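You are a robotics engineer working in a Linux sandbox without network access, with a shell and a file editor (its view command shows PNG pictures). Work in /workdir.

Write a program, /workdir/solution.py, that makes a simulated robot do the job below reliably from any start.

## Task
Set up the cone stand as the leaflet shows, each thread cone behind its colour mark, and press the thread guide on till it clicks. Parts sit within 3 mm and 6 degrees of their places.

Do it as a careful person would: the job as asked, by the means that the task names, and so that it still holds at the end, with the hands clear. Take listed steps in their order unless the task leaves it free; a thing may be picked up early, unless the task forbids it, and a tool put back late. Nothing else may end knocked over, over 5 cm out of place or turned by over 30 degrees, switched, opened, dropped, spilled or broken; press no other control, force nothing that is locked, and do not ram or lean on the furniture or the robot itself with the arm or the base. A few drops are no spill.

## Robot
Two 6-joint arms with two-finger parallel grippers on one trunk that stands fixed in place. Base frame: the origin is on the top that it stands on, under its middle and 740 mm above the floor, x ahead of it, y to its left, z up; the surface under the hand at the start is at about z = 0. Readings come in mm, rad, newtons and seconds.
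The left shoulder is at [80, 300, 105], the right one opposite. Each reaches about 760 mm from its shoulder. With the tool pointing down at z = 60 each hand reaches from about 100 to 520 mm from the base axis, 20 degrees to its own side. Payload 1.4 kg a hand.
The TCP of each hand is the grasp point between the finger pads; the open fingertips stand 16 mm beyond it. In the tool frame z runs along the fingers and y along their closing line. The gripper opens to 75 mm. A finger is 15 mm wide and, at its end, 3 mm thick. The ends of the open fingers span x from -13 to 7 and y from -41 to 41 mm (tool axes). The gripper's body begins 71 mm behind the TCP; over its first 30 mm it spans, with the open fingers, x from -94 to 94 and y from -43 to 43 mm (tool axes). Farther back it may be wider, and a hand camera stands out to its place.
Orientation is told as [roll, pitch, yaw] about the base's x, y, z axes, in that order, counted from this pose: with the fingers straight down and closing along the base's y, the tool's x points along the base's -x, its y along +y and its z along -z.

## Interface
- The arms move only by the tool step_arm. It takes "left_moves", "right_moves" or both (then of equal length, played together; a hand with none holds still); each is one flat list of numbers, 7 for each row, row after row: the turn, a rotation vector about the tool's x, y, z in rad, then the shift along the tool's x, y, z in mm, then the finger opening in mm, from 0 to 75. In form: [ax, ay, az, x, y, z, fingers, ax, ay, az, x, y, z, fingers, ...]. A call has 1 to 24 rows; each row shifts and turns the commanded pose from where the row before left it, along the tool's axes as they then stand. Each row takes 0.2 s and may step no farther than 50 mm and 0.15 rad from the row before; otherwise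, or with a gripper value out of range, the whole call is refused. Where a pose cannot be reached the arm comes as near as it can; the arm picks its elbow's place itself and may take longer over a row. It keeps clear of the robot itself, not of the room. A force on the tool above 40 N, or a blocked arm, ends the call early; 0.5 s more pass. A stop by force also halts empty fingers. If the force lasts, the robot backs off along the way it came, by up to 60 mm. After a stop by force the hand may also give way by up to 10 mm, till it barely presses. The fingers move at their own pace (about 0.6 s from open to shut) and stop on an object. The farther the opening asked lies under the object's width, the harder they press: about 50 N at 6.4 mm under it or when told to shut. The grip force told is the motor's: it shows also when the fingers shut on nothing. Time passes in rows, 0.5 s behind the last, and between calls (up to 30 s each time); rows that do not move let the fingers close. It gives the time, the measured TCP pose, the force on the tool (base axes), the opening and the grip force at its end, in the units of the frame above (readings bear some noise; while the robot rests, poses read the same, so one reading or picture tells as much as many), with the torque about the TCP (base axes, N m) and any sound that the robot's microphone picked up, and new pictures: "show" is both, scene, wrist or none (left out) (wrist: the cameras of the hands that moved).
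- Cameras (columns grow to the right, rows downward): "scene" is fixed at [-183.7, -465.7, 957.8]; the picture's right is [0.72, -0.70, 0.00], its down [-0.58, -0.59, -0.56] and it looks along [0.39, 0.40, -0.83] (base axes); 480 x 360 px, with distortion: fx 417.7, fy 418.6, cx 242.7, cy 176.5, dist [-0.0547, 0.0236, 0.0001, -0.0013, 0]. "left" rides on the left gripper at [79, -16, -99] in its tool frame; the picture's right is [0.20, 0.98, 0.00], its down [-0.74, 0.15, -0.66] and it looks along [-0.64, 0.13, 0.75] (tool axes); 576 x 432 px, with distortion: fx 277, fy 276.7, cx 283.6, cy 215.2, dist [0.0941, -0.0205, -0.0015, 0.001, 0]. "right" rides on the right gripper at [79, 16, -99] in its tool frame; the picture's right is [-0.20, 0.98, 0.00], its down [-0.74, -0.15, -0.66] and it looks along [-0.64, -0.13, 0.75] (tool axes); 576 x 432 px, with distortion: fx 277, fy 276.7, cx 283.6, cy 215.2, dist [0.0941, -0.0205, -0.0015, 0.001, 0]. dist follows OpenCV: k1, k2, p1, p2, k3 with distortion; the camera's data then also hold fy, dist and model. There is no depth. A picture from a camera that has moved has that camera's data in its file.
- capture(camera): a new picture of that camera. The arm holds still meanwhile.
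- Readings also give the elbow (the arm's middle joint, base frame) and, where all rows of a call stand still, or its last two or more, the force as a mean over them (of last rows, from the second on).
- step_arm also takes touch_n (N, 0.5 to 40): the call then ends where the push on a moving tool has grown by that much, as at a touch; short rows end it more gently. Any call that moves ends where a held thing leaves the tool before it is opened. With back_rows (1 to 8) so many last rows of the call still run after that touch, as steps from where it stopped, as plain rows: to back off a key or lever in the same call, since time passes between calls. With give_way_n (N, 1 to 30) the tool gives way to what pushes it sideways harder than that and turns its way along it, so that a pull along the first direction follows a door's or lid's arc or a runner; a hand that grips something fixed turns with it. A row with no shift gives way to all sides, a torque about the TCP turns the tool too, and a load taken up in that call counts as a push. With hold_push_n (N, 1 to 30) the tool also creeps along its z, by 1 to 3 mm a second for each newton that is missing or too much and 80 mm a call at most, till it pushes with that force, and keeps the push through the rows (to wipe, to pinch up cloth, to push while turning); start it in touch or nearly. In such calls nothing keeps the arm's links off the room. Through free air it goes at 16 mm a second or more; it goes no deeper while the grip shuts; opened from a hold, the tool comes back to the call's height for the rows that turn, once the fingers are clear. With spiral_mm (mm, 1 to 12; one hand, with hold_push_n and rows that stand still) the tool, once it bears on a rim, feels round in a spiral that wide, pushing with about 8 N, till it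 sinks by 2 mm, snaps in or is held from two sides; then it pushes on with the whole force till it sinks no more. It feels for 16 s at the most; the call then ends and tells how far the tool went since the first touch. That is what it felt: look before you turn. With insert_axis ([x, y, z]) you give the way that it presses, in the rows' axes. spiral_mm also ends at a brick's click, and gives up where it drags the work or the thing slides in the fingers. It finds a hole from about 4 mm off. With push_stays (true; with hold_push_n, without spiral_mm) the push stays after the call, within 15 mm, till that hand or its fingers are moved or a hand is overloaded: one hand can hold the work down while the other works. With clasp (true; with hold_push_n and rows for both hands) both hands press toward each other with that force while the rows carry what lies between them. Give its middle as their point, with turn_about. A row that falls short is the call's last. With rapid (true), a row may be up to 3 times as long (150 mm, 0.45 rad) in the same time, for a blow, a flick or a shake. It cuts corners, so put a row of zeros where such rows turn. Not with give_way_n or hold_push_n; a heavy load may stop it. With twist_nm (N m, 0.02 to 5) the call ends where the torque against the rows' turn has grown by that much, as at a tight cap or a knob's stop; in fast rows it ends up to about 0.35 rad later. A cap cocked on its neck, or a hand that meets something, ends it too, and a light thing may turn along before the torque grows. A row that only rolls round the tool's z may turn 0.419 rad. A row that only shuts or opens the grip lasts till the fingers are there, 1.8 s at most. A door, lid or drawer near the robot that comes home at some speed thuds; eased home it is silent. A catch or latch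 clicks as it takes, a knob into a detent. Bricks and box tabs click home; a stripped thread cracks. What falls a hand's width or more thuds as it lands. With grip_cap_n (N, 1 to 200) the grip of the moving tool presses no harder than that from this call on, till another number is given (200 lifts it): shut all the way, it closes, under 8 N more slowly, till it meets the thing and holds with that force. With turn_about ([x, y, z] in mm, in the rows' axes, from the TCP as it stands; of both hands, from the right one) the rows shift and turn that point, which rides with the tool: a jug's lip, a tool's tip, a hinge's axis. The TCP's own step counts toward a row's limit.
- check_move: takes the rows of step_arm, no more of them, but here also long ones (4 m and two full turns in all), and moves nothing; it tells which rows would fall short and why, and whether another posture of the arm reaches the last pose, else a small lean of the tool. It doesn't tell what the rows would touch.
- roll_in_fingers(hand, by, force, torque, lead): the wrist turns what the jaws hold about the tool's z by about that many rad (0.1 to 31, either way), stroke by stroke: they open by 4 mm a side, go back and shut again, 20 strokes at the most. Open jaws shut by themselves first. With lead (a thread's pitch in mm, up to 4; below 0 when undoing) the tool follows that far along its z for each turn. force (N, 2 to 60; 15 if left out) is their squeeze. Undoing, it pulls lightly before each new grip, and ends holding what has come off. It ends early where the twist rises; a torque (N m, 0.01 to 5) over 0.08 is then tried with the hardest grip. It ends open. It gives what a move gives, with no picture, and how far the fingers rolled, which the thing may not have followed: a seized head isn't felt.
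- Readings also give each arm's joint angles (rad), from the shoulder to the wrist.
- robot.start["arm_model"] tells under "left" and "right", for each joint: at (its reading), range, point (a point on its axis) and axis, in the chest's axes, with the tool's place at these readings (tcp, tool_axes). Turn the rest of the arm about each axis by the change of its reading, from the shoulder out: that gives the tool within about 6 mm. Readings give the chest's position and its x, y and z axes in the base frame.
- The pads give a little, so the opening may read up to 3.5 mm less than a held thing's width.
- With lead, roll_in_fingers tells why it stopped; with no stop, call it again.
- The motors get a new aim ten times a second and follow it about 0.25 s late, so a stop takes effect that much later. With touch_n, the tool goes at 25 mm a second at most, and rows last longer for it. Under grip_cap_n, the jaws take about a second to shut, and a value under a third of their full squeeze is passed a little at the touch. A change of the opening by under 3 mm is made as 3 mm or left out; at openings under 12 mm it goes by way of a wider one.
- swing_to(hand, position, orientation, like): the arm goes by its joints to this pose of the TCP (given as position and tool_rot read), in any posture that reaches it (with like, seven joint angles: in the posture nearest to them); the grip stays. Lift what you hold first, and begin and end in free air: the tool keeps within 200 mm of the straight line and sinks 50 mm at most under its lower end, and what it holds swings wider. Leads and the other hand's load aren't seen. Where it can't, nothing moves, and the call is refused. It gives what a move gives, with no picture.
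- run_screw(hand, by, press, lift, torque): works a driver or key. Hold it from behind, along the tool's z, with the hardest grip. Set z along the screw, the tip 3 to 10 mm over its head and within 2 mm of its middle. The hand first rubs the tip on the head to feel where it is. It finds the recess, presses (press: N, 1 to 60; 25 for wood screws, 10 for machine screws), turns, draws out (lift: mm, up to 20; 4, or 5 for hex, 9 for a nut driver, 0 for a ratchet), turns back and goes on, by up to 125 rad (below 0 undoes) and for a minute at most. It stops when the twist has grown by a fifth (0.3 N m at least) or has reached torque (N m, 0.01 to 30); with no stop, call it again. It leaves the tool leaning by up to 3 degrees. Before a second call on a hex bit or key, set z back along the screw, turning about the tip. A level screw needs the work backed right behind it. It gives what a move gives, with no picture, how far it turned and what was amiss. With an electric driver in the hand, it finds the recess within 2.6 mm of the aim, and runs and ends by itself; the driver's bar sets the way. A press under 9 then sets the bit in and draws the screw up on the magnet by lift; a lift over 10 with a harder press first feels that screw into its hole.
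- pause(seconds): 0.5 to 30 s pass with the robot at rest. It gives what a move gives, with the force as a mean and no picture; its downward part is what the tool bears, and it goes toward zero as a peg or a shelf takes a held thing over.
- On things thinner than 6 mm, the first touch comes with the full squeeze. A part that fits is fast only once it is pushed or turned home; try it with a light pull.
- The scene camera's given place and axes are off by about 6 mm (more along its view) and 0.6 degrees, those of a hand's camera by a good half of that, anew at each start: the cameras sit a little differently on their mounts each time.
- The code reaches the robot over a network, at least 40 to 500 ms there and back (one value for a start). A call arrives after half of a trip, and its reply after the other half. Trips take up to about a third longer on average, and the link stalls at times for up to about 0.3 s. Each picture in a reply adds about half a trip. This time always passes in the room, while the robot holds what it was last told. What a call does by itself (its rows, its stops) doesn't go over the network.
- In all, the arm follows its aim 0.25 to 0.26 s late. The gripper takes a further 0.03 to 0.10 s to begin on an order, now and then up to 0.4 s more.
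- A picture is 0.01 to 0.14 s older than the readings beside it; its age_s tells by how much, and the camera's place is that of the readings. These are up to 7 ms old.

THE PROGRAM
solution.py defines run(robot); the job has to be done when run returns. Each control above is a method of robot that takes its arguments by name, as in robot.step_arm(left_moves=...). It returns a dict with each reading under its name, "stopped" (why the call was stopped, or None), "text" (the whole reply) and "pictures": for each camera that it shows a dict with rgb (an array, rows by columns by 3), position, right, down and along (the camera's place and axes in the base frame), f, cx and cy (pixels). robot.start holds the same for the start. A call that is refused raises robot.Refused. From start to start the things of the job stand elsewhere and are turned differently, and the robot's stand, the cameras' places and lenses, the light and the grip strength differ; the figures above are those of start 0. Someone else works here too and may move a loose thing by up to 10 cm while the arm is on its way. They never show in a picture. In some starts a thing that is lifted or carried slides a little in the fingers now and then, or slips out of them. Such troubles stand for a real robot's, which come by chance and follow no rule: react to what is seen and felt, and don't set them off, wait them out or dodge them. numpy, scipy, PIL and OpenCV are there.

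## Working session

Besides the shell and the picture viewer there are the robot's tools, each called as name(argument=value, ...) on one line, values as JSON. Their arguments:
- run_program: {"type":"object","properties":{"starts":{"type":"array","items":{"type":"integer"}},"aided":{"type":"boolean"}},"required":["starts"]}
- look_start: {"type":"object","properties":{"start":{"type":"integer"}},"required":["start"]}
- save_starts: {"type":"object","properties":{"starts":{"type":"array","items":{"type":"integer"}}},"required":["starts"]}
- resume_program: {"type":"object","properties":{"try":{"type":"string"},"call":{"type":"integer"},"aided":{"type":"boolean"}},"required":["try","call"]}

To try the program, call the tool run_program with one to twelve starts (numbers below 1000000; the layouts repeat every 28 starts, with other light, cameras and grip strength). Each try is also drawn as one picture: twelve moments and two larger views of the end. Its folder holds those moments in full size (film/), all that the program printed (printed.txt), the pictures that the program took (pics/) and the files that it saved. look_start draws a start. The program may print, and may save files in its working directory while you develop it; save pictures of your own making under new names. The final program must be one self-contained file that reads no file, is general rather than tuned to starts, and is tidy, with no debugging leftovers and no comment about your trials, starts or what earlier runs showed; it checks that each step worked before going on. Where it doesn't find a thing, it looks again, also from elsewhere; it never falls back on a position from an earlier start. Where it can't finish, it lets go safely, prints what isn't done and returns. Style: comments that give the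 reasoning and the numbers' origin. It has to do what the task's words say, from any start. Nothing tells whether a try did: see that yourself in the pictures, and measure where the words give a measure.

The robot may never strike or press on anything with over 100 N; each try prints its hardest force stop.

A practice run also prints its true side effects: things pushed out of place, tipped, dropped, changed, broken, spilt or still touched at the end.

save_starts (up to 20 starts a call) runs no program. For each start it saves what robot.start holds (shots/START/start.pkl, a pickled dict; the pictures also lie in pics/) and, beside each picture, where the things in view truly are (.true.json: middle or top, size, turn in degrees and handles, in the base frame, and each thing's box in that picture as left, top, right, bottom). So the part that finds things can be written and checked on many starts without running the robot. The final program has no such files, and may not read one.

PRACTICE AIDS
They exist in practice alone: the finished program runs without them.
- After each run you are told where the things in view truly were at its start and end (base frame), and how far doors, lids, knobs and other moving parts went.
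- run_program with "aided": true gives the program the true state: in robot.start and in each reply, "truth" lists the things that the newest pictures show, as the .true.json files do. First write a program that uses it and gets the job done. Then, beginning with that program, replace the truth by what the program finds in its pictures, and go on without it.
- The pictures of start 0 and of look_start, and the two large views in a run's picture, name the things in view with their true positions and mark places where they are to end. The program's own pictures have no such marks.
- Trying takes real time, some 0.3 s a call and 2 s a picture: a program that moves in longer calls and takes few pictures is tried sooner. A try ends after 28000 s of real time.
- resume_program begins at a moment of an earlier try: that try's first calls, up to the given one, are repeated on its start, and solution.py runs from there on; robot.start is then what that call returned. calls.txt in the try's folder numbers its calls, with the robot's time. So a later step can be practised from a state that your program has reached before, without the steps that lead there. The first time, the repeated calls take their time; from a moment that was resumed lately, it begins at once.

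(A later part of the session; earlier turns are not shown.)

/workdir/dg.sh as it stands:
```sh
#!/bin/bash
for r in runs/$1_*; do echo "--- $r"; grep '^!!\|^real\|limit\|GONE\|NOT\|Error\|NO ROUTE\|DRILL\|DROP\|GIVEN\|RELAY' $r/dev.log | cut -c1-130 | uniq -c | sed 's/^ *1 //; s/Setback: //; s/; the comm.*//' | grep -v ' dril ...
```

run_program(starts=[308,310,311,312,313,314,315,316,317,318,319,320], aided=true)

```text
start 308: the program ran to its end; ended at 1622 s after 783 calls; force stops 0; side effects: none; picture: runs/041_start308/film.png
truly, at the start (base frame, mm): cone stand base middle [183.0, -70.0, 42.0], turned -91.0 degrees; flat mast middle [319.0, 193.0, 106.0], turned -91.0 degrees; felt pad middle [168.0, 347.0, 19.0], turned -91.0 degrees; cone holder middle [243.0, 270.0, 29.0], turned -91.0 degrees; yellow thread cone middle [282.0, -340.0, 61.0], turned -70.0 degrees; felt pad middle [167.0, 271.0, 19.0], turned -91.0 degrees; cone holder middle [273.0, 202.0, 29.0], turned -118.0 degrees; green thread cone middle [225.0, -463.0, 61.0], turned -70.0 degrees; felt pad middle [167.0, 195.0, 19.0], turned -91.0 degrees; cone holder middle [369.0, 348.0, 26.0], turned -47.0 degrees; red thread cone middle [315.0, -430.0, 61.0], turned -70.0 degrees; felt pad middle [244.0, 346.0, 19.0], turned -91.0 degrees; cone holder middle [367.0, 283.0, 26.0], turned -97.0 degrees; blue thread cone middle [192.0, -373.0, 61.0], turned -70.0 degrees; thread guide middle [285.0, -15.0, 22.0], turned 83.0 degrees; pad and holder board middle [243.0, 270.0, 17.0], turned -91.0 degrees
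truly, at the end (base frame, mm): cone stand base middle [183.0, -70.0, 42.0], turned -91.0 degrees; flat mast middle [183.0, -70.0, 110.0], turned -91.0 degrees; felt pad middle [184.0, -16.0, 16.0], turned 133.0 degrees; yellow thread cone middle [186.0, 62.0, 73.0], turned 20.0 degrees; felt pad middle [185.0, 61.0, 16.0], turned 176.0 degrees; green thread cone middle [185.0, -16.0, 73.0], turned 36.0 degrees; red thread cone middle [183.0, -125.0, 73.0], turned 12.0 degrees; felt pad middle [182.0, -125.0, 16.0], turned 164.0 degrees; blue thread cone middle [182.0, -202.0, 73.0], turned 16.0 degrees; thread guide middle [183.0, -70.0, 204.0], turned 89.0 degrees; thread cone board middle [254.0, -402.0, 12.0], turned -70.0 degrees; pad and holder board middle [243.0, 270.0, 17.0], turned -91.0 degrees; folded teal t-shirt middle [206.0, 726.0, 30.0], turned -89.0 degrees; folded teal t-shirt middle [212.0, 731.0, 10.0], turned -91.0 degrees
Done.

start 310: the program ran to its end; ended at 1402 s after 676 calls; force stops 0; side effects: none; picture: runs/041_start310/film.png
truly, at the start (base frame, mm): cone stand base middle [295.0, -176.0, 42.0], turned -87.0 degrees; flat mast middle [421.0, 87.0, 106.0], turned -93.0 degrees; felt pad middle [277.0, 246.0, 19.0], turned -93.0 degrees; cone holder middle [349.0, 166.0, 29.0], turned -93.0 degrees; yellow thread cone middle [392.0, -438.0, 61.0], turned -98.0 degrees; felt pad middle [273.0, 170.0, 19.0], turned -93.0 degrees; cone holder middle [381.0, 109.0, 29.0], turned -66.0 degrees; green thread cone middle [284.0, -520.0, 61.0], turned -98.0 degrees; cone holder middle [476.0, 282.0, 26.0], turned 105.0 degrees; red thread cone middle [379.0, -533.0, 61.0], turned -98.0 degrees; felt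 pad middle [353.0, 242.0, 19.0], turned -93.0 degrees; cone holder middle [452.0, 154.0, 29.0], turned 147.0 degrees; blue thread cone middle [297.0, -425.0, 61.0], turned -98.0 degrees; thread guide middle [429.0, -129.0, 22.0], turned -88.0 degrees; pad and holder board middle [349.0, 166.0, 17.0], turned -93.0 degrees; guide rest middle [429.0, -129.0, 14.0], turned -88.0 degrees
truly, at the end (base frame, mm): cone stand base middle [295.0, -176.0, 42.0], turned -87.0 degrees; flat mast middle [295.0, -176.0, 110.0], turned -87.0 degrees; felt pad middle [292.0, -121.0, 16.0], turned -163.0 degrees; yellow thread cone middle [289.0, -45.0, 73.0], turned -30.0 degrees; felt pad middle [297.0, -230.0, 16.0], turned -132.0 degrees; green thread cone middle [294.0, -123.0, 73.0], turned -23.0 degrees; felt pad middle [301.0, -307.0, 16.0], turned -147.0 degrees; red thread cone middle [298.0, -230.0, 73.0], turned -50.0 degrees; felt pad middle [289.0, -43.0, 16.0], turned -135.0 degrees; blue thread cone middle [302.0, -308.0, 73.0], turned -66.0 degrees; thread guide middle [295.0, -176.0, 204.0], turned -88.0 degrees; thread cone board middle [338.0, -479.0, 12.0], turned -98.0 degrees; folded teal t-shirt middle [306.0, 626.0, 30.0], turned -89.0 degrees; folded teal t-shirt middle [312.0, 631.0, 10.0], turned -91.0 degrees; pad and holder board middle [349.0, 167.0, 17.0], turned -93.0 degrees; guide rest middle [427.0, -130.0, 14.0], turned -88.0 degrees
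Done.

start 311: the program ran to its end; ended at 1794 s after 741 calls; force stops 0; side effects: none; picture: runs/041_start311/film.png
truly, at the start (base frame, mm): cone stand base middle [285.0, -120.0, 42.0], turned -85.0 degrees; flat mast middle [412.0, 147.0, 106.0], turned -90.0 degrees; felt pad middle [261.0, 300.0, 19.0], turned -90.0 degrees; cone holder middle [334.0, 201.0, 29.0], turned 92.0 degrees; yellow thread cone middle [431.0, -419.0, 61.0], turned -102.0 degrees; felt pad middle [261.0, 224.0, 19.0], turned -90.0 degrees; cone holder middle [336.0, 148.0, 29.0], turned -90.0 degrees; green thread cone middle [316.0, -492.0, 61.0], turned -102.0 degrees; felt pad middle [260.0, 148.0, 19.0], turned -90.0 degrees; cone holder middle [441.0, 328.0, 29.0], turned 139.0 degrees; red thread cone middle [410.0, -512.0, 61.0], turned -102.0 degrees; felt pad middle [337.0, 300.0, 19.0], turned -90.0 degrees; cone holder middle [436.0, 187.0, 29.0], turned 169.0 degrees; blue thread cone middle [337.0, -398.0, 61.0], turned -102.0 degrees; thread guide middle [410.0, -69.0, 22.0], turned -88.0 degrees; thread cone board middle [373.0, -455.0, 12.0], turned -102.0 degrees
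truly, at the end (base frame, mm): cone stand base middle [285.0, -120.0, 42.0], turned -85.0 degrees; flat mast middle [285.0, -120.0, 110.0], turned -85.0 degrees; felt pad middle [280.0, -66.0, 16.0], turned 171.0 degrees; yellow thread cone middle [272.0, 11.0, 73.0], turned -40.0 degrees; felt pad middle [290.0, -174.0, 16.0], turned -114.0 degrees; green thread cone middle [280.0, -67.0, 73.0], turned -11.0 degrees; felt pad middle [297.0, -251.0, 16.0], turned -159.0 degrees; red thread cone middle [292.0, -174.0, 73.0], turned -31.0 degrees; felt pad middle [274.0, 11.0, 16.0], turned -160.0 degrees; blue thread cone middle [298.0, -251.0, 73.0], turned -71.0 degrees; thread guide middle [285.0, -120.0, 204.0], turned -86.0 degrees; thread cone board middle [373.0, -455.0, 12.0], turned -102.0 degrees; folded teal t-shirt middle [306.0, 676.0, 30.0], turned -89.0 degrees; folded teal t-shirt middle [312.0, 681.0, 10.0], turned -91.0 degrees; pad and holder board middle [337.0, 224.0, 17.0], turned -90.0 degrees
Done.

start 312: the program ran to its end; ended at 2196 s after 934 calls; force stops 0; side effects: none; picture: runs/041_start312/film.png
truly, at the start (base frame, mm): cone stand base middle [279.0, -157.0, 42.0], turned -89.0 degrees; flat mast middle [420.0, 94.0, 106.0], turned -90.0 degrees; felt pad middle [269.0, 246.0, 19.0], turned -90.0 degrees; cone holder middle [345.0, 170.0, 29.0], turned -90.0 degrees; yellow thread cone middle [372.0, -419.0, 61.0], turned -69.0 degrees; felt pad middle [269.0, 170.0, 19.0], turned -90.0 degrees; cone holder middle [375.0, 80.0, 29.0], turned 28.0 degrees; green thread cone middle [316.0, -543.0, 61.0], turned -69.0 degrees; felt pad middle [268.0, 94.0, 19.0], turned -90.0 degrees; cone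 holder middle [438.0, 257.0, 29.0], turned -6.0 degrees; red thread cone middle [406.0, -509.0, 61.0], turned -69.0 degrees; felt pad middle [345.0, 246.0, 19.0], turned -90.0 degrees; cone holder middle [438.0, 156.0, 29.0], turned 16.0 degrees; blue thread cone middle [281.0, -446.0, 61.0], turned -69.0 degrees; thread guide middle [398.0, -95.0, 21.0], turned -109.0 degrees; thread cone board middle [344.0, -481.0, 12.0], turned -69.0 degrees
truly, at the end (base frame, mm): cone stand base middle [279.0, -157.0, 42.0], turned -89.0 degrees; flat mast middle [279.0, -157.0, 110.0], turned -89.0 degrees; felt pad middle [280.0, -211.0, 16.0], turned -117.0 degrees; yellow thread cone middle [279.0, -25.0, 73.0], turned -9.0 degrees; felt pad middle [281.0, -290.0, 16.0], turned -150.0 degrees; green thread cone middle [280.0, -103.0, 73.0], turned 20.0 degrees; felt pad middle [278.0, -104.0, 16.0], turned -91.0 degrees; red thread cone middle [281.0, -212.0, 73.0], turned -24.0 degrees; felt pad middle [278.0, -26.0, 16.0], turned -137.0 degrees; blue thread cone middle [281.0, -290.0, 73.0], turned -62.0 degrees; thread guide middle [279.0, -157.0, 204.0], turned -90.0 degrees; thread cone board middle [344.0, -481.0, 12.0], turned -69.0 degrees; folded teal t-shirt middle [306.0, 626.0, 30.0], turned -89.0 degrees; folded teal t-shirt middle [312.0, 631.0, 10.0], turned -91.0 degrees; pad and holder board middle [344.0, 170.0, 17.0], turned -90.0 degrees; guide rest middle [413.0, -148.0, 14.0], turned -91.0 degrees
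Done.

start 313: the program ran to its end; ended at 1845 s after 708 calls; force stops 0; side effects: none; picture: runs/041_start313/film.png
truly, at the start (base frame, mm): cone stand base middle [287.0, -84.0, 42.0], turned -94.0 degrees; flat mast middle [425.0, 149.0, 106.0], turned -90.0 degrees; felt pad middle [273.0, 301.0, 19.0], turned -90.0 degrees; cone holder middle [349.0, 225.0, 29.0], turned -90.0 degrees; yellow thread cone middle [409.0, -386.0, 61.0], turned -114.0 degrees; felt pad middle [273.0, 225.0, 19.0], turned -90.0 degrees; cone holder middle [349.0, 149.0, 29.0], turned -90.0 degrees; green thread cone middle [283.0, -435.0, 61.0], turned -114.0 degrees; felt pad middle [273.0, 149.0, 19.0], turned -90.0 degrees; cone holder middle [458.0, 352.0, 25.0], turned -96.0 degrees; red thread cone middle [370.0, -474.0, 61.0], turned -114.0 degrees; felt pad middle [349.0, 301.0, 19.0], turned -90.0 degrees; cone holder middle [403.0, 195.0, 29.0], turned 87.0 degrees; blue thread cone middle [321.0, -347.0, 61.0], turned -114.0 degrees; thread guide middle [403.0, -81.0, 22.0], turned -82.0 degrees; pad and holder board middle [349.0, 225.0, 17.0], turned -90.0 degrees
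truly, at the end (base frame, mm): cone stand base middle [194.0, -95.0, 42.0], turned -91.0 degrees; flat mast middle [194.0, -95.0, 110.0], turned -91.0 degrees; felt pad middle [195.0, -41.0, 16.0], turned -122.0 degrees; yellow thread cone middle [198.0, 37.0, 73.0], turned -33.0 degrees; felt pad middle [192.0, -148.0, 16.0], turned -151.0 degrees; green thread cone middle [197.0, -41.0, 73.0], turned -26.0 degrees; felt pad middle [191.0, -226.0, 16.0], turned -180.0 degrees; cone holder middle [197.0, 37.0, 41.0], turned 173.0 degrees; red thread cone middle [194.0, -149.0, 73.0], turned -41.0 degrees; felt pad middle [197.0, 37.0, 16.0], turned -152.0 degrees; cone holder middle [196.0, -41.0, 41.0], turned -126.0 degrees; blue thread cone middle [192.0, -227.0, 73.0], turned -111.0 degrees; thread guide middle [194.0, -95.0, 204.0], turned -92.0 degrees; thread cone board middle [346.0, -411.0, 12.0], turned -114.0 degrees; folded teal t-shirt middle [306.0, 676.0, 30.0], turned -89.0 degrees; folded teal t-shirt middle [312.0, 681.0, 10.0], turned -91.0 degrees
Done.

start 314: the program ran to its end; ended at 1539 s after 722 calls; force stops 0; side effects: none; picture: runs/041_start314/film.png
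truly, at the start (base frame, mm): cone stand base middle [242.0, -161.0, 42.0], turned -90.0 degrees; flat mast middle [368.0, 139.0, 106.0], turned -81.0 degrees; felt pad middle [193.0, 263.0, 19.0], turned -81.0 degrees; cone holder middle [280.0, 201.0, 29.0], turned -81.0 degrees; yellow thread cone middle [371.0, -481.0, 61.0], turned 173.0 degrees; felt pad middle [205.0, 188.0, 19.0], turned -81.0 degrees; cone holder middle [293.0, 126.0, 29.0], turned -81.0 degrees; green thread cone middle [236.0, -528.0, 61.0], turned -100.0 degrees; felt pad middle [218.0, 114.0, 19.0], turned -81.0 degrees; cone holder middle [421.0, 294.0, 21.0], turned -101.0 degrees; red thread cone middle [330.0, -545.0, 61.0], turned -100.0 degrees; felt pad middle [268.0, 276.0, 19.0], turned -81.0 degrees; cone holder middle [355.0, 214.0, 29.0], turned -81.0 degrees; blue thread cone middle [253.0, -433.0, 61.0], turned -100.0 degrees; thread guide middle [339.0, -189.0, 10.0], turned 92.0 degrees; guide rest middle [388.0, -191.0, 14.0], turned -97.0 degrees
truly, at the end (base frame, mm): cone stand base middle [242.0, -161.0, 42.0], turned -90.0 degrees; flat mast middle [242.0, -161.0, 110.0], turned -90.0 degrees; felt pad middle [242.0, -293.0, 16.0], turned -120.0 degrees; yellow thread cone middle [244.0, -30.0, 73.0], turned -94.0 degrees; felt pad middle [242.0, -215.0, 16.0], turned -91.0 degrees; green thread cone middle [242.0, -107.0, 73.0], turned -7.0 degrees; felt pad middle [242.0, -107.0, 16.0], turned -91.0 degrees; red thread cone middle [244.0, -216.0, 73.0], turned -33.0 degrees; felt pad middle [242.0, -28.0, 16.0], turned -105.0 degrees; blue thread cone middle [242.0, -293.0, 73.0], turned -64.0 degrees; thread guide middle [242.0, -161.0, 204.0], turned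 -90.0 degrees; thread cone board middle [291.0, -489.0, 12.0], turned -100.0 degrees; folded teal t-shirt middle [256.0, 626.0, 30.0], turned -89.0 degrees; folded teal t-shirt middle [262.0, 631.0, 10.0], turned -91.0 degrees; pad and holder board middle [280.0, 201.0, 17.0], turned -80.0 degrees; guide rest middle [388.0, -191.0, 14.0], turned -97.0 degrees
Done.

start 315: the program ran to its end; ended at 1582 s after 755 calls; force stops 0; side effects: none; picture: runs/041_start315/film.png
truly, at the start (base frame, mm): cone stand base middle [287.0, -188.0, 42.0], turned -96.0 degrees; flat mast middle [406.0, 50.0, 106.0], turned -91.0 degrees; felt pad middle [257.0, 204.0, 19.0], turned -91.0 degrees; cone holder middle [332.0, 127.0, 29.0], turned -91.0 degrees; yellow thread cone middle [391.0, -518.0, 61.0], turned -103.0 degrees; felt pad middle [256.0, 128.0, 19.0], turned -91.0 degrees; cone holder middle [330.0, 51.0, 29.0], turned -91.0 degrees; green thread cone middle [277.0, -591.0, 61.0], turned -103.0 degrees; felt pad middle [254.0, 52.0, 19.0], turned -91.0 degrees; cone holder middle [462.0, 223.0, 25.0], turned -64.0 degrees; red thread cone middle [370.0, -612.0, 61.0], turned -103.0 degrees; felt pad middle [333.0, 203.0, 19.0], turned -91.0 degrees; cone holder middle [385.0, 98.0, 29.0], turned -164.0 degrees; blue thread cone middle [298.0, -497.0, 61.0], turned -103.0 degrees; thread guide middle [434.0, -195.0, 20.0], turned -113.0 degrees; guide rest middle [420.0, -250.0, 14.0], turned -99.0 degrees
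truly, at the end (base frame, mm): cone stand base middle [287.0, -188.0, 42.0], turned -96.0 degrees; flat mast middle [287.0, -188.0, 110.0], turned -95.0 degrees; felt pad middle [293.0, -134.0, 16.0], turned -155.0 degrees; yellow thread cone middle [301.0, -56.0, 73.0], turned -26.0 degrees; felt pad middle [282.0, -241.0, 16.0], turned -155.0 degrees; green thread cone middle [294.0, -134.0, 73.0], turned -7.0 degrees; felt pad middle [274.0, -319.0, 16.0], turned 160.0 degrees; red thread cone middle [283.0, -241.0, 73.0], turned -46.0 degrees; felt pad middle [300.0, -56.0, 16.0], turned -140.0 degrees; blue thread cone middle [274.0, -319.0, 73.0], turned -65.0 degrees; thread guide middle [287.0, -188.0, 204.0], turned -96.0 degrees; folded teal t-shirt middle [306.0, 576.0, 30.0], turned -89.0 degrees; thread cone board middle [334.0, -554.0, 12.0], turned -103.0 degrees; folded teal t-shirt middle [312.0, 581.0, 10.0], turned -91.0 degrees; guide rest middle [420.0, -250.0, 14.0], turned -99.0 degrees; pad and holder board middle [331.0, 127.0, 17.0], turned -91.0 degrees
Done.

start 316: the program ran to its end; ended at 1634 s after 705 calls; force stops 0; side effects: none; picture: runs/041_start316/film.png
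truly, at the start (base frame, mm): cone stand base middle [281.0, -93.0, 42.0], turned -77.0 degrees; flat mast middle [404.0, 158.0, 106.0], turned -93.0 degrees; felt pad middle [260.0, 318.0, 19.0], turned -93.0 degrees; cone holder middle [352.0, 225.0, 29.0], turned 131.0 degrees; yellow thread cone middle [378.0, -356.0, 61.0], turned -80.0 degrees; felt pad middle [256.0, 242.0, 19.0], turned -93.0 degrees; cone holder middle [364.0, 166.0, 29.0], turned -99.0 degrees; green thread cone middle [301.0, -468.0, 61.0], turned -80.0 degrees; felt pad middle [252.0, 166.0, 19.0], turned -93.0 degrees; cone holder middle [453.0, 348.0, 26.0], turned 105.0 degrees; red thread cone middle [395.0, -450.0, 61.0], turned -80.0 degrees; felt pad middle [336.0, 314.0, 19.0], turned -93.0 degrees; cone holder middle [440.0, 262.0, 29.0], turned -30.0 degrees; blue thread cone middle [283.0, -373.0, 61.0], turned -80.0 degrees; thread guide middle [437.0, -103.0, 22.0], turned -108.0 degrees; pad and holder board middle [332.0, 238.0, 17.0], turned -93.0 degrees
truly, at the end (base frame, mm): cone stand base middle [281.0, -93.0, 42.0], turned -77.0 degrees; flat mast middle [280.0, -94.0, 110.0], turned -77.0 degrees; felt pad middle [268.0, -41.0, 16.0], turned -124.0 degrees; yellow thread cone middle [253.0, 35.0, 73.0], turned -12.0 degrees; felt pad middle [293.0, -146.0, 16.0], turned 178.0 degrees; green thread cone middle [270.0, -41.0, 73.0], turned 19.0 degrees; felt pad middle [310.0, -222.0, 16.0], turned -155.0 degrees; red thread cone middle [294.0, -146.0, 73.0], turned -29.0 degrees; felt pad middle [251.0, 35.0, 16.0], turned -138.0 degrees; blue thread cone middle [311.0, -221.0, 73.0], turned -51.0 degrees; thread guide middle [280.0, -94.0, 204.0], turned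 -77.0 degrees; thread cone board middle [339.0, -412.0, 12.0], turned -80.0 degrees; folded teal t-shirt middle [306.0, 676.0, 30.0], turned -89.0 degrees; pad and holder board middle [332.0, 238.0, 17.0], turned -93.0 degrees; folded teal t-shirt middle [312.0, 681.0, 10.0], turned -91.0 degrees
Done.

start 317: the program ran to its end; ended at 2411 s after 964 calls; force stops 0; side effects: none; picture: runs/041_start317/film.png
truly, at the start (base frame, mm): cone stand base middle [286.0, -127.0, 42.0], turned -91.0 degrees; flat mast middle [425.0, 99.0, 106.0], turned -90.0 degrees; felt pad middle [273.0, 251.0, 19.0], turned -90.0 degrees; cone holder middle [349.0, 175.0, 29.0], turned -90.0 degrees; yellow thread cone middle [413.0, -418.0, 61.0], turned -109.0 degrees; felt pad middle [273.0, 175.0, 19.0], turned -90.0 degrees; cone holder middle [375.0, 70.0, 29.0], turned -77.0 degrees; green thread cone middle [291.0, -476.0, 61.0], turned -109.0 degrees; felt pad middle [273.0, 99.0, 19.0], turned -90.0 degrees; cone holder middle [438.0, 316.0, 16.0], turned -175.0 degrees; red thread cone middle [381.0, -508.0, 61.0], turned -109.0 degrees; felt pad middle [349.0, 251.0, 19.0], turned -90.0 degrees; cone holder middle [425.0, 175.0, 29.0], turned -90.0 degrees; blue thread cone middle [323.0, -386.0, 61.0], turned -109.0 degrees; thread guide middle [434.0, -110.0, 22.0], turned -93.0 degrees; thread cone board middle [352.0, -447.0, 12.0], turned -109.0 degrees
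truly, at the end (base frame, mm): cone stand base middle [286.0, -127.0, 42.0], turned -91.0 degrees; flat mast middle [286.0, -127.0, 110.0], turned -91.0 degrees; felt pad middle [287.0, -73.0, 16.0], turned -151.0 degrees; yellow thread cone middle [289.0, 6.0, 73.0], turned -36.0 degrees; felt pad middle [286.0, -181.0, 16.0], turned -135.0 degrees; green thread cone middle [287.0, -72.0, 73.0], turned -21.0 degrees; felt pad middle [285.0, -259.0, 16.0], turned -166.0 degrees; red thread cone middle [287.0, -181.0, 73.0], turned -41.0 degrees; felt pad middle [288.0, 5.0, 16.0], turned -136.0 degrees; blue thread cone middle [286.0, -259.0, 73.0], turned -79.0 degrees; thread guide middle [286.0, -127.0, 204.0], turned 89.0 degrees; thread cone board middle [352.0, -447.0, 12.0], turned -109.0 degrees; folded teal t-shirt middle [306.0, 626.0, 30.0], turned -89.0 degrees; folded teal t-shirt middle [312.0, 631.0, 10.0], turned -91.0 degrees; pad and holder board middle [349.0, 176.0, 17.0], turned -90.0 degrees
Done.

start 318: the program ran to its end; ended at 1592 s after 718 calls; force stops 0; side effects: none; picture: runs/041_start318/film.png
truly, at the start (base frame, mm): cone stand base middle [307.0, -148.0, 42.0], turned 85.0 degrees; flat mast middle [421.0, 111.0, 106.0], turned -84.0 degrees; felt pad middle [254.0, 247.0, 19.0], turned -84.0 degrees; cone holder middle [337.0, 179.0, 29.0], turned -84.0 degrees; yellow thread cone middle [403.0, -455.0, 61.0], turned -81.0 degrees; felt pad middle [262.0, 171.0, 19.0], turned -84.0 degrees; cone holder middle [345.0, 103.0, 29.0], turned -84.0 degrees; green thread cone middle [323.0, -565.0, 61.0], turned -81.0 degrees; felt pad middle [270.0, 95.0, 19.0], turned -84.0 degrees; cone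 holder middle [458.0, 272.0, 25.0], turned -15.0 degrees; red thread cone middle [418.0, -550.0, 61.0], turned -81.0 degrees; felt pad middle [329.0, 255.0, 19.0], turned -84.0 degrees; cone holder middle [465.0, 179.0, 25.0], turned 59.0 degrees; blue thread cone middle [308.0, -470.0, 61.0], turned -81.0 degrees; thread guide middle [434.0, -176.0, 22.0], turned 90.0 degrees; pad and holder board middle [337.0, 179.0, 17.0], turned -84.0 degrees
truly, at the end (base frame, mm): cone stand base middle [307.0, -148.0, 42.0], turned 85.0 degrees; flat mast middle [307.0, -148.0, 110.0], turned -95.0 degrees; felt pad middle [294.0, -279.0, 16.0], turned -167.0 degrees; yellow thread cone middle [296.0, -278.0, 73.0], turned -47.0 degrees; felt pad middle [302.0, -201.0, 16.0], turned -125.0 degrees; green thread cone middle [303.0, -200.0, 73.0], turned -7.0 degrees; felt pad middle [312.0, -94.0, 16.0], turned -110.0 degrees; red thread cone middle [312.0, -93.0, 73.0], turned -4.0 degrees; felt pad middle [319.0, -16.0, 16.0], turned -124.0 degrees; blue thread cone middle [319.0, -15.0, 73.0], turned 3.0 degrees; thread guide middle [307.0, -148.0, 204.0], turned 85.0 degrees; thread cone board middle [363.0, -510.0, 12.0], turned -81.0 degrees; folded teal t-shirt middle [306.0, 626.0, 30.0], turned -89.0 degrees; pad and holder board middle [336.0, 179.0, 17.0], turned -84.0 degrees; guide rest middle [414.0, -150.0, 14.0], turned -90.0 degrees
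Done.

start 319: the program ran to its end; ended at 1654 s after 735 calls; force stops 0; side effects: none; picture: runs/041_start319/film.png
truly, at the start (base frame, mm): cone stand base middle [243.0, -169.0, 42.0], turned -87.0 degrees; flat mast middle [365.0, 105.0, 106.0], turned -86.0 degrees; felt pad middle [204.0, 247.0, 19.0], turned -86.0 degrees; cone holder middle [285.0, 176.0, 29.0], turned -86.0 degrees; yellow thread cone middle [359.0, -440.0, 61.0], turned -96.0 degrees; felt pad middle [209.0, 171.0, 19.0], turned -86.0 degrees; cone holder middle [312.0, 52.0, 26.0], turned -89.0 degrees; felt pad middle [214.0, 95.0, 19.0], turned -86.0 degrees; cone holder middle [413.0, 158.0, 25.0], turned 40.0 degrees; red thread cone middle [349.0, -535.0, 61.0], turned -96.0 degrees; cone holder middle [347.0, 157.0, 29.0], turned -68.0 degrees; blue thread cone middle [264.0, -429.0, 61.0], turned -96.0 degrees; thread guide middle [326.0, -141.0, 10.0], turned 91.0 degrees; guide rest middle [379.0, -165.0, 14.0], turned -91.0 degrees; pad and holder board middle [285.0, 176.0, 17.0], turned -86.0 degrees; cone stand leaflet middle [576.0, -184.0, 133.0], turned -87.0 degrees
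truly, at the end (base frame, mm): cone stand base middle [243.0, -169.0, 42.0], turned -87.0 degrees; flat mast middle [243.0, -169.0, 110.0], turned -87.0 degrees; felt pad middle [251.0, -301.0, 16.0], turned 152.0 degrees; yellow thread cone middle [236.0, -38.0, 73.0], turned -26.0 degrees; felt pad middle [246.0, -223.0, 16.0], turned -116.0 degrees; green thread cone middle [242.0, -115.0, 73.0], turned 3.0 degrees; felt pad middle [240.0, -115.0, 16.0], turned -91.0 degrees; red thread cone middle [247.0, -223.0, 73.0], turned -44.0 degrees; felt pad middle [236.0, -37.0, 16.0], turned -101.0 degrees; blue thread cone middle [249.0, -301.0, 73.0], turned -61.0 degrees; thread guide middle [243.0, -169.0, 204.0], turned -87.0 degrees; thread cone board middle [306.0, -482.0, 12.0], turned -96.0 degrees; pad and holder board middle [284.0, 176.0, 17.0], turned -86.0 degrees; guide rest middle [379.0, -165.0, 14.0], turned -91.0 degrees
Done.

start 320: the program ran to its end; ended at 1600 s after 762 calls; force stops 0; side effects: none; picture: runs/041_start320/film.png
truly, at the start (base frame, mm): cone stand base middle [309.0, -200.0, 42.0], turned -91.0 degrees; flat mast middle [425.0, 49.0, 106.0], turned -90.0 degrees; felt pad middle [273.0, 201.0, 19.0], turned -90.0 degrees; cone holder middle [349.0, 125.0, 29.0], turned -90.0 degrees; yellow thread cone middle [401.0, -464.0, 61.0], turned -81.0 degrees; felt pad middle [273.0, 125.0, 19.0], turned -90.0 degrees; cone holder middle [366.0, 2.0, 26.0], turned -56.0 degrees; felt pad middle [273.0, 49.0, 19.0], turned -90.0 degrees; cone holder middle [575.0, 141.0, 21.0], turned 129.0 degrees; red thread cone middle [416.0, -559.0, 61.0], turned -81.0 degrees; felt pad middle [349.0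, 201.0, 19.0], turned -90.0 degrees; cone holder middle [444.0, -3.0, 25.0], turned -33.0 degrees; blue thread cone middle [306.0, -479.0, 61.0], turned -81.0 degrees; thread guide middle [413.0, -207.0, 22.0], turned -91.0 degrees; guide rest middle [413.0, -207.0, 14.0], turned -91.0 degrees; pad and holder board middle [349.0, 125.0, 17.0], turned -90.0 degrees
truly, at the end (base frame, mm): cone stand base middle [309.0, -200.0, 42.0], turned -91.0 degrees; flat mast middle [309.0, -200.0, 110.0], turned -91.0 degrees; felt pad middle [309.0, -146.0, 16.0], turned -134.0 degrees; yellow thread cone middle [312.0, -69.0, 73.0], turned -17.0 degrees; felt pad middle [308.0, -332.0, 16.0], turned -170.0 degrees; green thread cone middle [311.0, -145.0, 73.0], turned -12.0 degrees; felt pad middle [308.0, -254.0, 16.0], turned -149.0 degrees; red thread cone middle [309.0, -254.0, 73.0], turned -33.0 degrees; felt pad middle [311.0, -67.0, 16.0], turned -120.0 degrees; blue thread cone middle [308.0, -332.0, 73.0], turned -111.0 degrees; thread guide middle [309.0, -200.0, 204.0], turned -91.0 degrees; folded teal t-shirt middle [306.0, 576.0, 30.0], turned -89.0 degrees; thread cone board middle [361.0, -519.0, 12.0], turned -81.0 degrees; guide rest middle [412.0, -208.0, 14.0], turned -92.0 degrees; pad and holder board middle [349.0, 125.0, 17.0], turned -90.0 degrees
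Done.
```

```bash
cd /workdir && ./dg.sh 041; for r in runs/041_*; do echo "--- $r"; sed -n '/press #/,$p' $r/dev.log | grep 'TRUTH\|check #\|LEAN\|flank\|see #.*base' | cut -c1-170 | sed 's/base \[.*//; s/see #[0-9]* //; s/base d.*| //' ; done
```

```text
--- runs/041_start308
  NOT ENTERED
!! #282 the cone holder is far off its line
== #371 792s cone holder [441. 280.  17.] -> [-132.    0.   20.] left cost 9.1 tilt 41 RELAY [ 378. -293.   37.] 0.9s
  NOT ENTERED
!! #783 Done.
real 2062 s cpu 132 s calls 783
--- runs/041_start310
!! #676 Done.
real 1757 s cpu 110 s calls 676
--- runs/041_start311
!! #223 the cone holder is not where it was
  GONE cone holder [324. 199.   6.] cone holder [321.7 202.4   8.5] y-0.0 l3.5 s0.13 n8
== #320 822s cone holder [426. 187.   7.] -> [-54.   0.  20.] left cost 3.4 tilt 1 RELAY [140.  -1.  31.] 0.9s
!! #741 Done.
real 2103 s cpu 123 s calls 741
--- runs/041_start312
      2   NOT ENTERED
!! #150 the felt pad is far off its line
!! #166 the felt pad is not where it was
!! #291 the felt pad sticks on its way down
!! #306 the felt pad is not where it was
!! #649 the right arm stopped in row 5 (right hand): the held thing left the tool
== #671 1591s blue thread cone [ 284. -424.   36.] -> [132.   0.  20.] right cost 11.8 tilt 32 RELAY [ 438. -247.   58.] 3.5s
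  NOT ENTERED
!! #934 Done.
real 2866 s cpu 150 s calls 934
--- runs/041_start313
!! #85 the base is not where it was
  GONE base [279. -90.  -0.] base [274.7 -89.6  -0.2] y-94.1 l0.1 s0.06 n11
!! #708 Done.
real 2174 s cpu 129 s calls 708
--- runs/041_start314
== #547 1144s thread guide [ 351. -190.   11.] -> [  0.   0. 190.] right cost 8.0 tilt 2 RELAY [118.  86.  20.] 2.4s
!! #722 Done.
real 1952 s cpu 120 s calls 722
--- runs/041_start315
!! #755 Done.
real 1897 s cpu 116 s calls 755
--- runs/041_start316
!! #705 Done.
real 2025 s cpu 115 s calls 705
--- runs/041_start317
!! #323 the cone holder is not where it was
  GONE cone holder [443. 323.   6.] cone holder [417.  295.8  22.4] y-144.5 l115.9 s0.22 n20
!! #384 the cone holder is not where it was
  GONE cone holder [283.  -5.  82.] cone holder [282.2  -3.3  86.6] y-62.5 l1.1 s0.14 n15
== #421 1078s cone holder [415. -20.  21.] -> [-132.    0.   20.] left cost 21.8 tilt 29 RELAY [200. 330.  25.] 6.4s
== #453 1168s cone holder [208. 311.  20.] -> [-132.    0.   20.] left cost 7.4 tilt 40 RELAY [138.   7.  37.] 0.7s
!! #719 the right arm stopped in row 4 (right hand): the held thing left the tool
== #745 1821s thread guide [ 468. -116.   24.] -> [  0.   0. 190.] right cost 47.4 tilt 30 RELAY [112.  86.  27.] 3.9s
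!! #765 the thread guide is not where it was
  GONE thread guide [112.  93.  54.] thread guide [112.4  88.6  45.8] y-61.9 l168.4 s0.22 n62
== #790 1951s thread guide [115.  93.  12.] -> [  0.   0. 190.] left cost 6.8 tilt 15 RELAY [132. 167.  19.] 2.1s
!! #964 Done.
real 3131 s cpu 193 s calls 964
--- runs/041_start318
!! #510 the mast is not where it was
!! #718 Done.
real 1989 s cpu 114 s calls 718
--- runs/041_start319
  NO ROUTE ['thread guide']
!! #551 no thread guide is to be seen that can be brought to its place
== #565 1240s thread guide [ 338. -139.    8.] -> [  0.   0. 190.] right cost 16.9 tilt 1 RELAY [ 432. -304.   20.] 2.6s
!! #735 Done.
real 2098 s cpu 126 s calls 735
--- runs/041_start320
!! #487 the right arm stopped in row 6 (right hand): the held thing left the tool
== #570 1160s thread guide [ 409. -210.   10.] -> [  0.   0. 190.] right cost 3.6 tilt 1 RELAY [153.  -7.  32.] 2.8s
!! #762 Done.
real 2018 s cpu 127 s calls 762
--- runs/041_start308
  TRUTH before y 0.0 z 204.0 yaw 89.0 
  v2 guide d[-2.5  1.5  0.3] 1.2deg s0.83 n152 rel [ -0.8  -1.  189.6] [0.4 1. ] 
  check #707 upright True left 3
== LEAN IT 4.5
  flank ('left', 'tilt 30', 'yaw 15')
  TRUTH before y 0.0 z 204.0 yaw 89.0 
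  v2 guide d[ 0.1 -0.3  0.2] 1.0deg s0.70 n182 rel [  0.1  -1.3 189.8] [-0.3  1.1] 
  check #730 upright True left 3
== LEAN IT -4.5
  flank ('left', 'tilt 30', 'yaw 15')
  TRUTH before y 0.0 z 204.0 yaw 89.0 
  v2 guide d[ 0.   1.2 -0.2] 0.7deg s0.81 n216 rel [ -0.5   0.3 190.6] [0.4 0.3] 
  check #752 upright True left 3
== LEAN IT 4.5
  flank ('left', 'tilt 30', 'yaw 15')
  TRUTH before y 0.0 z 204.0 yaw 89.0 
  v2 guide d[-1.5  0.3 -0.4] 1.7deg s0.59 n157 rel [ -0.1  -0.7 189.6] [0.3 1.6] 
  check #776 upright True left 3
--- runs/041_start310
  TRUTH before y 0.0 z 204.0 yaw -88.0 
  v2 guide d[-1.2 -0.2 -0.6] 1.8deg s0.82 n234 rel [ -0.2  -0.4 189.9] [ 0.2 -1.5] 
  check #599 upright True left 3
== LEAN IT 4.5
  flank ('left', 'tilt 45', 'yaw 15')
  TRUTH before y 0.0 z 204.0 yaw -88.0 
  v2 guide d[-0.3  0.5  0.9] 0.8deg s0.75 n197 rel [  0.4  -0.5 189.9] [0.3 0.3] 
  check #622 upright True left 3
== LEAN IT -4.5
  flank ('left', 'tilt 45', 'yaw 15')
  TRUTH before y 0.0 z 204.0 yaw -88.0 
  v2 guide d[-1.3 -0.9  0.8] 4.8deg s0.70 n217 rel [ -0.3  -0.9 190.9] [-0.2  4.2] 
  check #645 upright True left 3
== LEAN IT 4.5
  flank ('left', 'tilt 45', 'yaw 15')
  TRUTH before y 0.0 z 204.0 yaw -88.0 
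  v2 guide d[-0.8  1.8  0.1] 3.5deg s0.75 n226 rel [ -0.9  -1.6 191. ] [0.1 3.4] 
  check #670 upright True left 3
--- runs/041_start311
  TRUTH before y 0.0 z 204.0 yaw -86.0 
  v2 guide d[-0.9 -1.6 -0.8] 4.1deg s0.79 n258 rel [  0.2  -0.2 189.8] [-0.5  3.1] 
  check #666 upright True left 3
== LEAN IT 4.5
  flank ('left', 'tilt 35', 'yaw 15')
  TRUTH before y 0.0 z 204.0 yaw -86.0 
  v2 guide d[-0.2  0.2 -0.6] 1.2deg s0.79 n245 rel [  0.2  -0.5 190. ] [-0.4  0.1] 
  check #689 upright True left 3
== LEAN IT -4.5
  flank ('left', 'tilt 35', 'yaw 15')
  TRUTH before y 0.0 z 204.0 yaw -86.0 
  v2 guide d[1.1 1.1 0.3] 2.0deg s0.91 n173 rel [  0.3   0.  189.5] [0.3 1.7] 
  check #712 upright True left 3
== LEAN IT 4.5
  flank ('left', 'tilt 35', 'yaw 15')
  TRUTH before y 0.0 z 204.0 yaw -86.0 
  v2 guide d[-1.6 -1.   0.7] 3.1deg s0.71 n218 rel [  0.5  -2.1 190.8] [0.4 3. ] 
  check #735 upright True left 3
--- runs/041_start312
  TRUTH before y 0.0 z 204.0 yaw -90.0 
  v2 guide d[-3.3  0.3 -0.6] 1.8deg s0.69 n177 rel [ -0.2  -1.2 190.3] [-0.2  1.1] 
  check #859 upright True left 3
== LEAN IT 4.5
  flank ('left', 'tilt 40', 'yaw 15')
  TRUTH before y 0.0 z 204.0 yaw -90.0 
  v2 guide d[-0.2  0.3  0.5] 1.1deg s0.71 n208 rel [ -0.2  -2.  189.5] [-0.1  0.4] 
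  check #882 upright True left 3
== LEAN IT -4.5
  flank ('left', 'tilt 40', 'yaw 15')
  TRUTH before y 0.0 z 204.0 yaw -90.0 
  v2 guide d[-0.8  0.2 -0.8] 4.0deg s0.73 n223 rel [  0.   -0.6 190.7] [-0.2  3.6] 
  check #905 upright True left 3
== LEAN IT 4.5
  flank ('left', 'tilt 40', 'yaw 15')
  TRUTH before y 0.0 z 204.0 yaw -90.0 
  v2 guide d[-1.4  0.8  1. ] 2.4deg s0.94 n211 rel [ -0.5  -1.5 190.4] [0.2 2.2] 
  check #928 upright True left 3
--- runs/041_start313
  TRUTH before y -1.0 z 204.0 yaw -92.0 
  v2 guide d[-3.5 -0.3 -0.4] 2.9deg s0.70 n162 rel [ -0.3  -1.4 190.4] [0.2 2.9] 
  check #609 upright True left 3
== LEAN IT 4.5
  flank ('left', 'tilt 30', 'yaw 15')
  TRUTH before y 0.0 z 204.0 yaw -92.0 
  v2 guide d[0.7 0.4 0.2] 0.8deg s0.73 n199 rel [ -0.1  -0.9 190.5] [-0.2  0.5] 
  check #633 upright True left 3
== LEAN IT -4.5
  flank ('left', 'tilt 30', 'yaw 15')
  TRUTH before y 0.0 z 204.0 yaw -92.0 
  v2 guide d[-1.3 -0.1  1.1] 0.6deg s0.68 n202 rel [  0.2  -0.5 190.4] [ 0.1 -0.1] 
  check #656 upright True left 3
== LEAN IT 4.5
  flank ('left', 'tilt 30', 'yaw 15')
  TRUTH before y 3.0 z 204.0 yaw -92.0 
  v2 guide d[ 2.1 -0.3 -0.1] 1.5deg s0.73 n141 rel [  0.4   2.2 189.4] [-0.9  1. ] 
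  flank ('left', 'tilt 30', 'yaw 15')
  check #693 upright False left 3
  TRUTH before y 0.0 z 204.0 yaw -92.0 
  v2 guide d[-0.9  0.3 -1. ] 0.4deg s0.83 n236 rel [  0.1  -1.  189.6] [-0.2 -0.1] 
  check #702 upright True left 2
--- runs/041_start314
  TRUTH before y 0.0 z 204.0 yaw -90.0 
  v2 guide d[ 2.  -0.7  0.8] 0.7deg s0.78 n161 rel [ -0.1  -0.5 189.7] [-0.3 -0.3] 
  check #643 upright True left 3
== LEAN IT 4.5
  flank ('left', 'tilt 40', 'yaw 15')
  TRUTH before y 0.0 z 204.0 yaw -90.0 
  v2 guide d[-1.4 -0.2 -0.6] 1.8deg s0.64 n181 rel [  0.1  -1.  190. ] [-1.   1.4] 
  check #670 upright True left 3
== LEAN IT -4.5
  flank ('left', 'tilt 40', 'yaw 15')
  TRUTH before y 1.0 z 204.0 yaw -90.0 
  v2 guide d[-0.8  1.2  0.8] 4.5deg s0.79 n238 rel [ -0.4  -0.9 191.2] [0.4 4.2] 
  check #693 upright True left 3
== LEAN IT 4.5
  flank ('left', 'tilt 40', 'yaw 15')
  TRUTH before y 0.0 z 204.0 yaw -90.0 
  v2 guide d[-0.3 -0.2  0.6] 2.0deg s0.73 n218 rel [ -0.6  -0.7 191.2] [-0.3  2.1] 
  check #716 upright True left 3
--- runs/041_start315
  TRUTH before y 0.0 z 204.0 yaw -97.0 
  v2 guide d[-1.6 -1.2  0. ] 2.7deg s0.76 n219 rel [ -0.   -1.2 191.2] [0.1 2.1] 
  check #631 upright True left 3
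== LEAN IT 4.5
  flank ('left', 'tilt 45', 'yaw 15')
  TRUTH before y 0.0 z 204.0 yaw -97.0 
  v2 guide d[-3.1  1.6  0.9] 1.5deg s0.75 n217 rel [ -0.6  -1.2 191.1] [-0.2 -1.5] 
  check #654 upright True left 3
== LEAN IT -4.5
  flank ('left', 'tilt 45', 'yaw 15')
  TRUTH before y -3.1 z 204.0 yaw -97.0 
  v2 guide d[-2.   0.8  1. ] 1.1deg s0.73 n201 rel [  0.4  -4.3 189.8] [-0.   0.4] 
  flank ('left', 'tilt 45', 'yaw 15')
  check #693 upright False left 3
  TRUTH before y 4.0 z 204.0 yaw -97.0 
  v2 guide d[ 1.1 -2.1 -0.5] 1.3deg s0.81 n184 rel [  0.    3.7 189.7] [0.1 0.6] 
  flank ('right', 'tilt 45', 'yaw 155')
  check #714 upright False left 2
  TRUTH before y 0.0 z 204.0 yaw -97.0 
  v2 guide d[ 1.4  2.2 -0.8] 2.1deg s0.83 n180 rel [ -0.5  -0.8 189.7] [1.2 1.4] 
  check #726 upright True left 1
== LEAN IT 4.5
  flank ('left', 'tilt 60', 'yaw 25')
  TRUTH before y 0.0 z 204.0 yaw -96.0 
  v2 guide d[-1.6 -0.7  0.2] 3.5deg s0.66 n199 rel [  0.2  -2.  191. ] [0.3 3.6] 
  check #749 upright True left 3
--- runs/041_start316
  TRUTH before y -0.2 z 204.0 yaw -77.0 
  v2 guide d[-1.7 -0.  -2.2] 4.4deg s0.73 n170 rel [  0.2  -0.1 189.1] [0.3 4.3] 
  check #610 upright True left 3
== LEAN IT 4.5
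  flank ('left', 'tilt 35', 'yaw 15')
  TRUTH before y -1.2 z 204.0 yaw -77.0 
  v2 guide d[1.  0.8 0.9] 0.3deg s0.65 n208 rel [ -0.6  -2.  191.3] [-0.3 -0.2] 
  flank ('left', 'tilt 35', 'yaw 15')
  check #647 upright False left 3
  TRUTH before y -1.2 z 204.0 yaw -77.0 
  v2 guide d[-1.7 -0.4  1. ] 0.6deg s0.66 n160 rel [ -0.2  -0.9 190.1] [-0.3  0.5] 
  check #655 upright True left 2
== LEAN IT -4.5
  flank ('right', 'tilt 35', 'yaw 155')
  TRUTH before y 0.0 z 204.0 yaw -77.0 
  v2 guide d[-1.  -0.  -0.7] 1.8deg s0.79 n176 rel [  0.    0.3 189.9] [-0.7 -1.5] 
  check #676 upright True left 3
== LEAN IT 4.5
  flank ('left', 'tilt 35', 'yaw 15')
  TRUTH before y -1.2 z 204.0 yaw -77.0 
  v2 guide d[1.1 0.1 1.1] 1.0deg s0.81 n178 rel [  0.3  -0.6 189.4] [ 0.8 -0.1] 
  check #699 upright True left 3
--- runs/041_start317
  TRUTH before y 0.0 z 204.0 yaw 89.0 
  v2 guide d[-1.4 -1.2 -2.7] 1.2deg s0.85 n195 rel [  0.2  -0.6 189.8] [0.4 1.1] 
  check #887 upright True left 3
== LEAN IT 4.5
  flank ('left', 'tilt 35', 'yaw 15')
  TRUTH before y 0.0 z 204.0 yaw 89.0 
  v2 guide d[ 0.4  0.2 -0. ] 0.9deg s0.82 n134 rel [  0.8  -0.3 189.1] [0.  0.7] 
  check #910 upright True left 3
== LEAN IT -4.5
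  flank ('left', 'tilt 35', 'yaw 15')
  TRUTH before y 0.0 z 204.0 yaw 89.0 
  v2 guide d[-1.3 -1.4 -1.4] 4.0deg s0.80 n248 rel [  0.8  -1.3 189.7] [-0.9  3.1] 
  check #933 upright True left 3
== LEAN IT 4.5
  flank ('left', 'tilt 35', 'yaw 15')
  TRUTH before y 0.0 z 204.0 yaw 89.0 
  v2 guide d[-0.2 -0.1  0.1] 1.6deg s0.83 n203 rel [  0.3   0.1 189.8] [0.7 1.9] 
  check #958 upright True left 3
--- runs/041_start318
  TRUTH before y 0.0 z 204.0 yaw 85.0 
  v2 guide d[-2.3 -2.1  0.1] 2.9deg s0.80 n216 rel [ -1.4   1.5 191.5] [ 0.2 -2.6] 
  check #640 upright True left 3
== LEAN IT 4.5
  flank ('left', 'tilt 40', 'yaw -165')
  TRUTH before y 0.0 z 204.0 yaw 85.0 
  v2 guide d[ 1.  -1.6  1.2] 1.3deg s0.73 n134 rel [  0.1  -0.  190.6] [-1.  -0.2] 
  check #663 upright True left 3
== LEAN IT -4.5
  flank ('left', 'tilt 40', 'yaw -165')
  TRUTH before y 0.0 z 204.0 yaw 85.0 
  v2 guide d[1.  1.4 1. ] 1.9deg s0.82 n164 rel [ -0.9   0.4 190. ] [-0.6 -1.8] 
  check #689 upright True left 3
== LEAN IT 4.5
  flank ('left', 'tilt 40', 'yaw -165')
  TRUTH before y 0.0 z 204.0 yaw 85.0 
  v2 guide d[-1.7 -1.  -0.2] 1.3deg s0.88 n213 rel [ -0.2   0.9 190. ] [-0.5 -1. ] 
  check #712 upright True left 3
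--- runs/041_start319
  TRUTH before y 1.0 z 204.0 yaw -87.0 
  v2 guide d[ 1.3 -1.7 -0.1] 0.8deg s0.73 n155 rel [  0.6   0.4 190.4] [-0.7  1.1] 
  check #659 upright True left 3
== LEAN IT 4.5
  flank ('left', 'tilt 40', 'yaw 15')
  TRUTH before y 0.0 z 204.0 yaw -87.0 
  v2 guide d[ 0.2  0.2 -0.2] 3.8deg s0.67 n207 rel [ -0.3  -0.1 190.7] [-0.3  3.4] 
  check #682 upright True left 3
== LEAN IT -4.5
  flank ('left', 'tilt 40', 'yaw 15')
  TRUTH before y 1.0 z 204.0 yaw -87.0 
  v2 guide d[0.4 0.3 0. ] 0.4deg s0.73 n198 rel [ -0.6  -0.2 190.5] [-0.3  0.4] 
  check #706 upright True left 3
== LEAN IT 4.5
  flank ('left', 'tilt 40', 'yaw 15')
  TRUTH before y 0.0 z 204.0 yaw -87.0 
  v2 guide d[-1.   0.1  1.2] 2.2deg s0.91 n145 rel [ -0.5  -0.5 190.1] [-0.4  2. ] 
  check #729 upright True left 3
--- runs/041_start320
  TRUTH before y 0.0 z 204.0 yaw -91.0 
  v2 guide d[-2.2  1.   0.9] 1.7deg s0.74 n131 rel [ -1.   -1.  191.1] [0.  1.7] 
  check #662 upright True left 3
== LEAN IT 4.5
  flank ('left', 'tilt 50', 'yaw 15')
  TRUTH before y 0.0 z 204.0 yaw -91.0 
  v2 guide d[-0.9  0.6  0.4] 4.0deg s0.74 n233 rel [ -0.4  -1.7 190.8] [-0.2  3.6] 
  check #685 upright True left 3
== LEAN IT -4.5
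  flank ('left', 'tilt 50', 'yaw 15')
  TRUTH before y -4.0 z 204.0 yaw -91.0 
  v2 guide d[-2.7  0.3  0.7] 0.8deg s0.78 n131 rel [ -0.2  -3.2 190.2] [ 0.3 -0.4] 
  flank ('left', 'tilt 50', 'yaw 15')
  check #724 upright False left 3
  TRUTH before y 0.0 z 204.0 yaw -91.0 
  v2 guide d[-0.9  1.2 -0.4] 5.2deg s0.80 n206 rel [ -0.4  -0.5 190.3] [0.4 5. ] 
  check #734 upright True left 2
== LEAN IT 4.5
  flank ('right', 'tilt 45', 'yaw 155')
  TRUTH before y 0.0 z 204.0 yaw -91.0 
  v2 guide d[-2.2 -0.4  2.5] 3.2deg s0.64 n198 rel [  0.2  -2.2 191.6] [0.1 3.2] 
  check #757 upright True left 3
```

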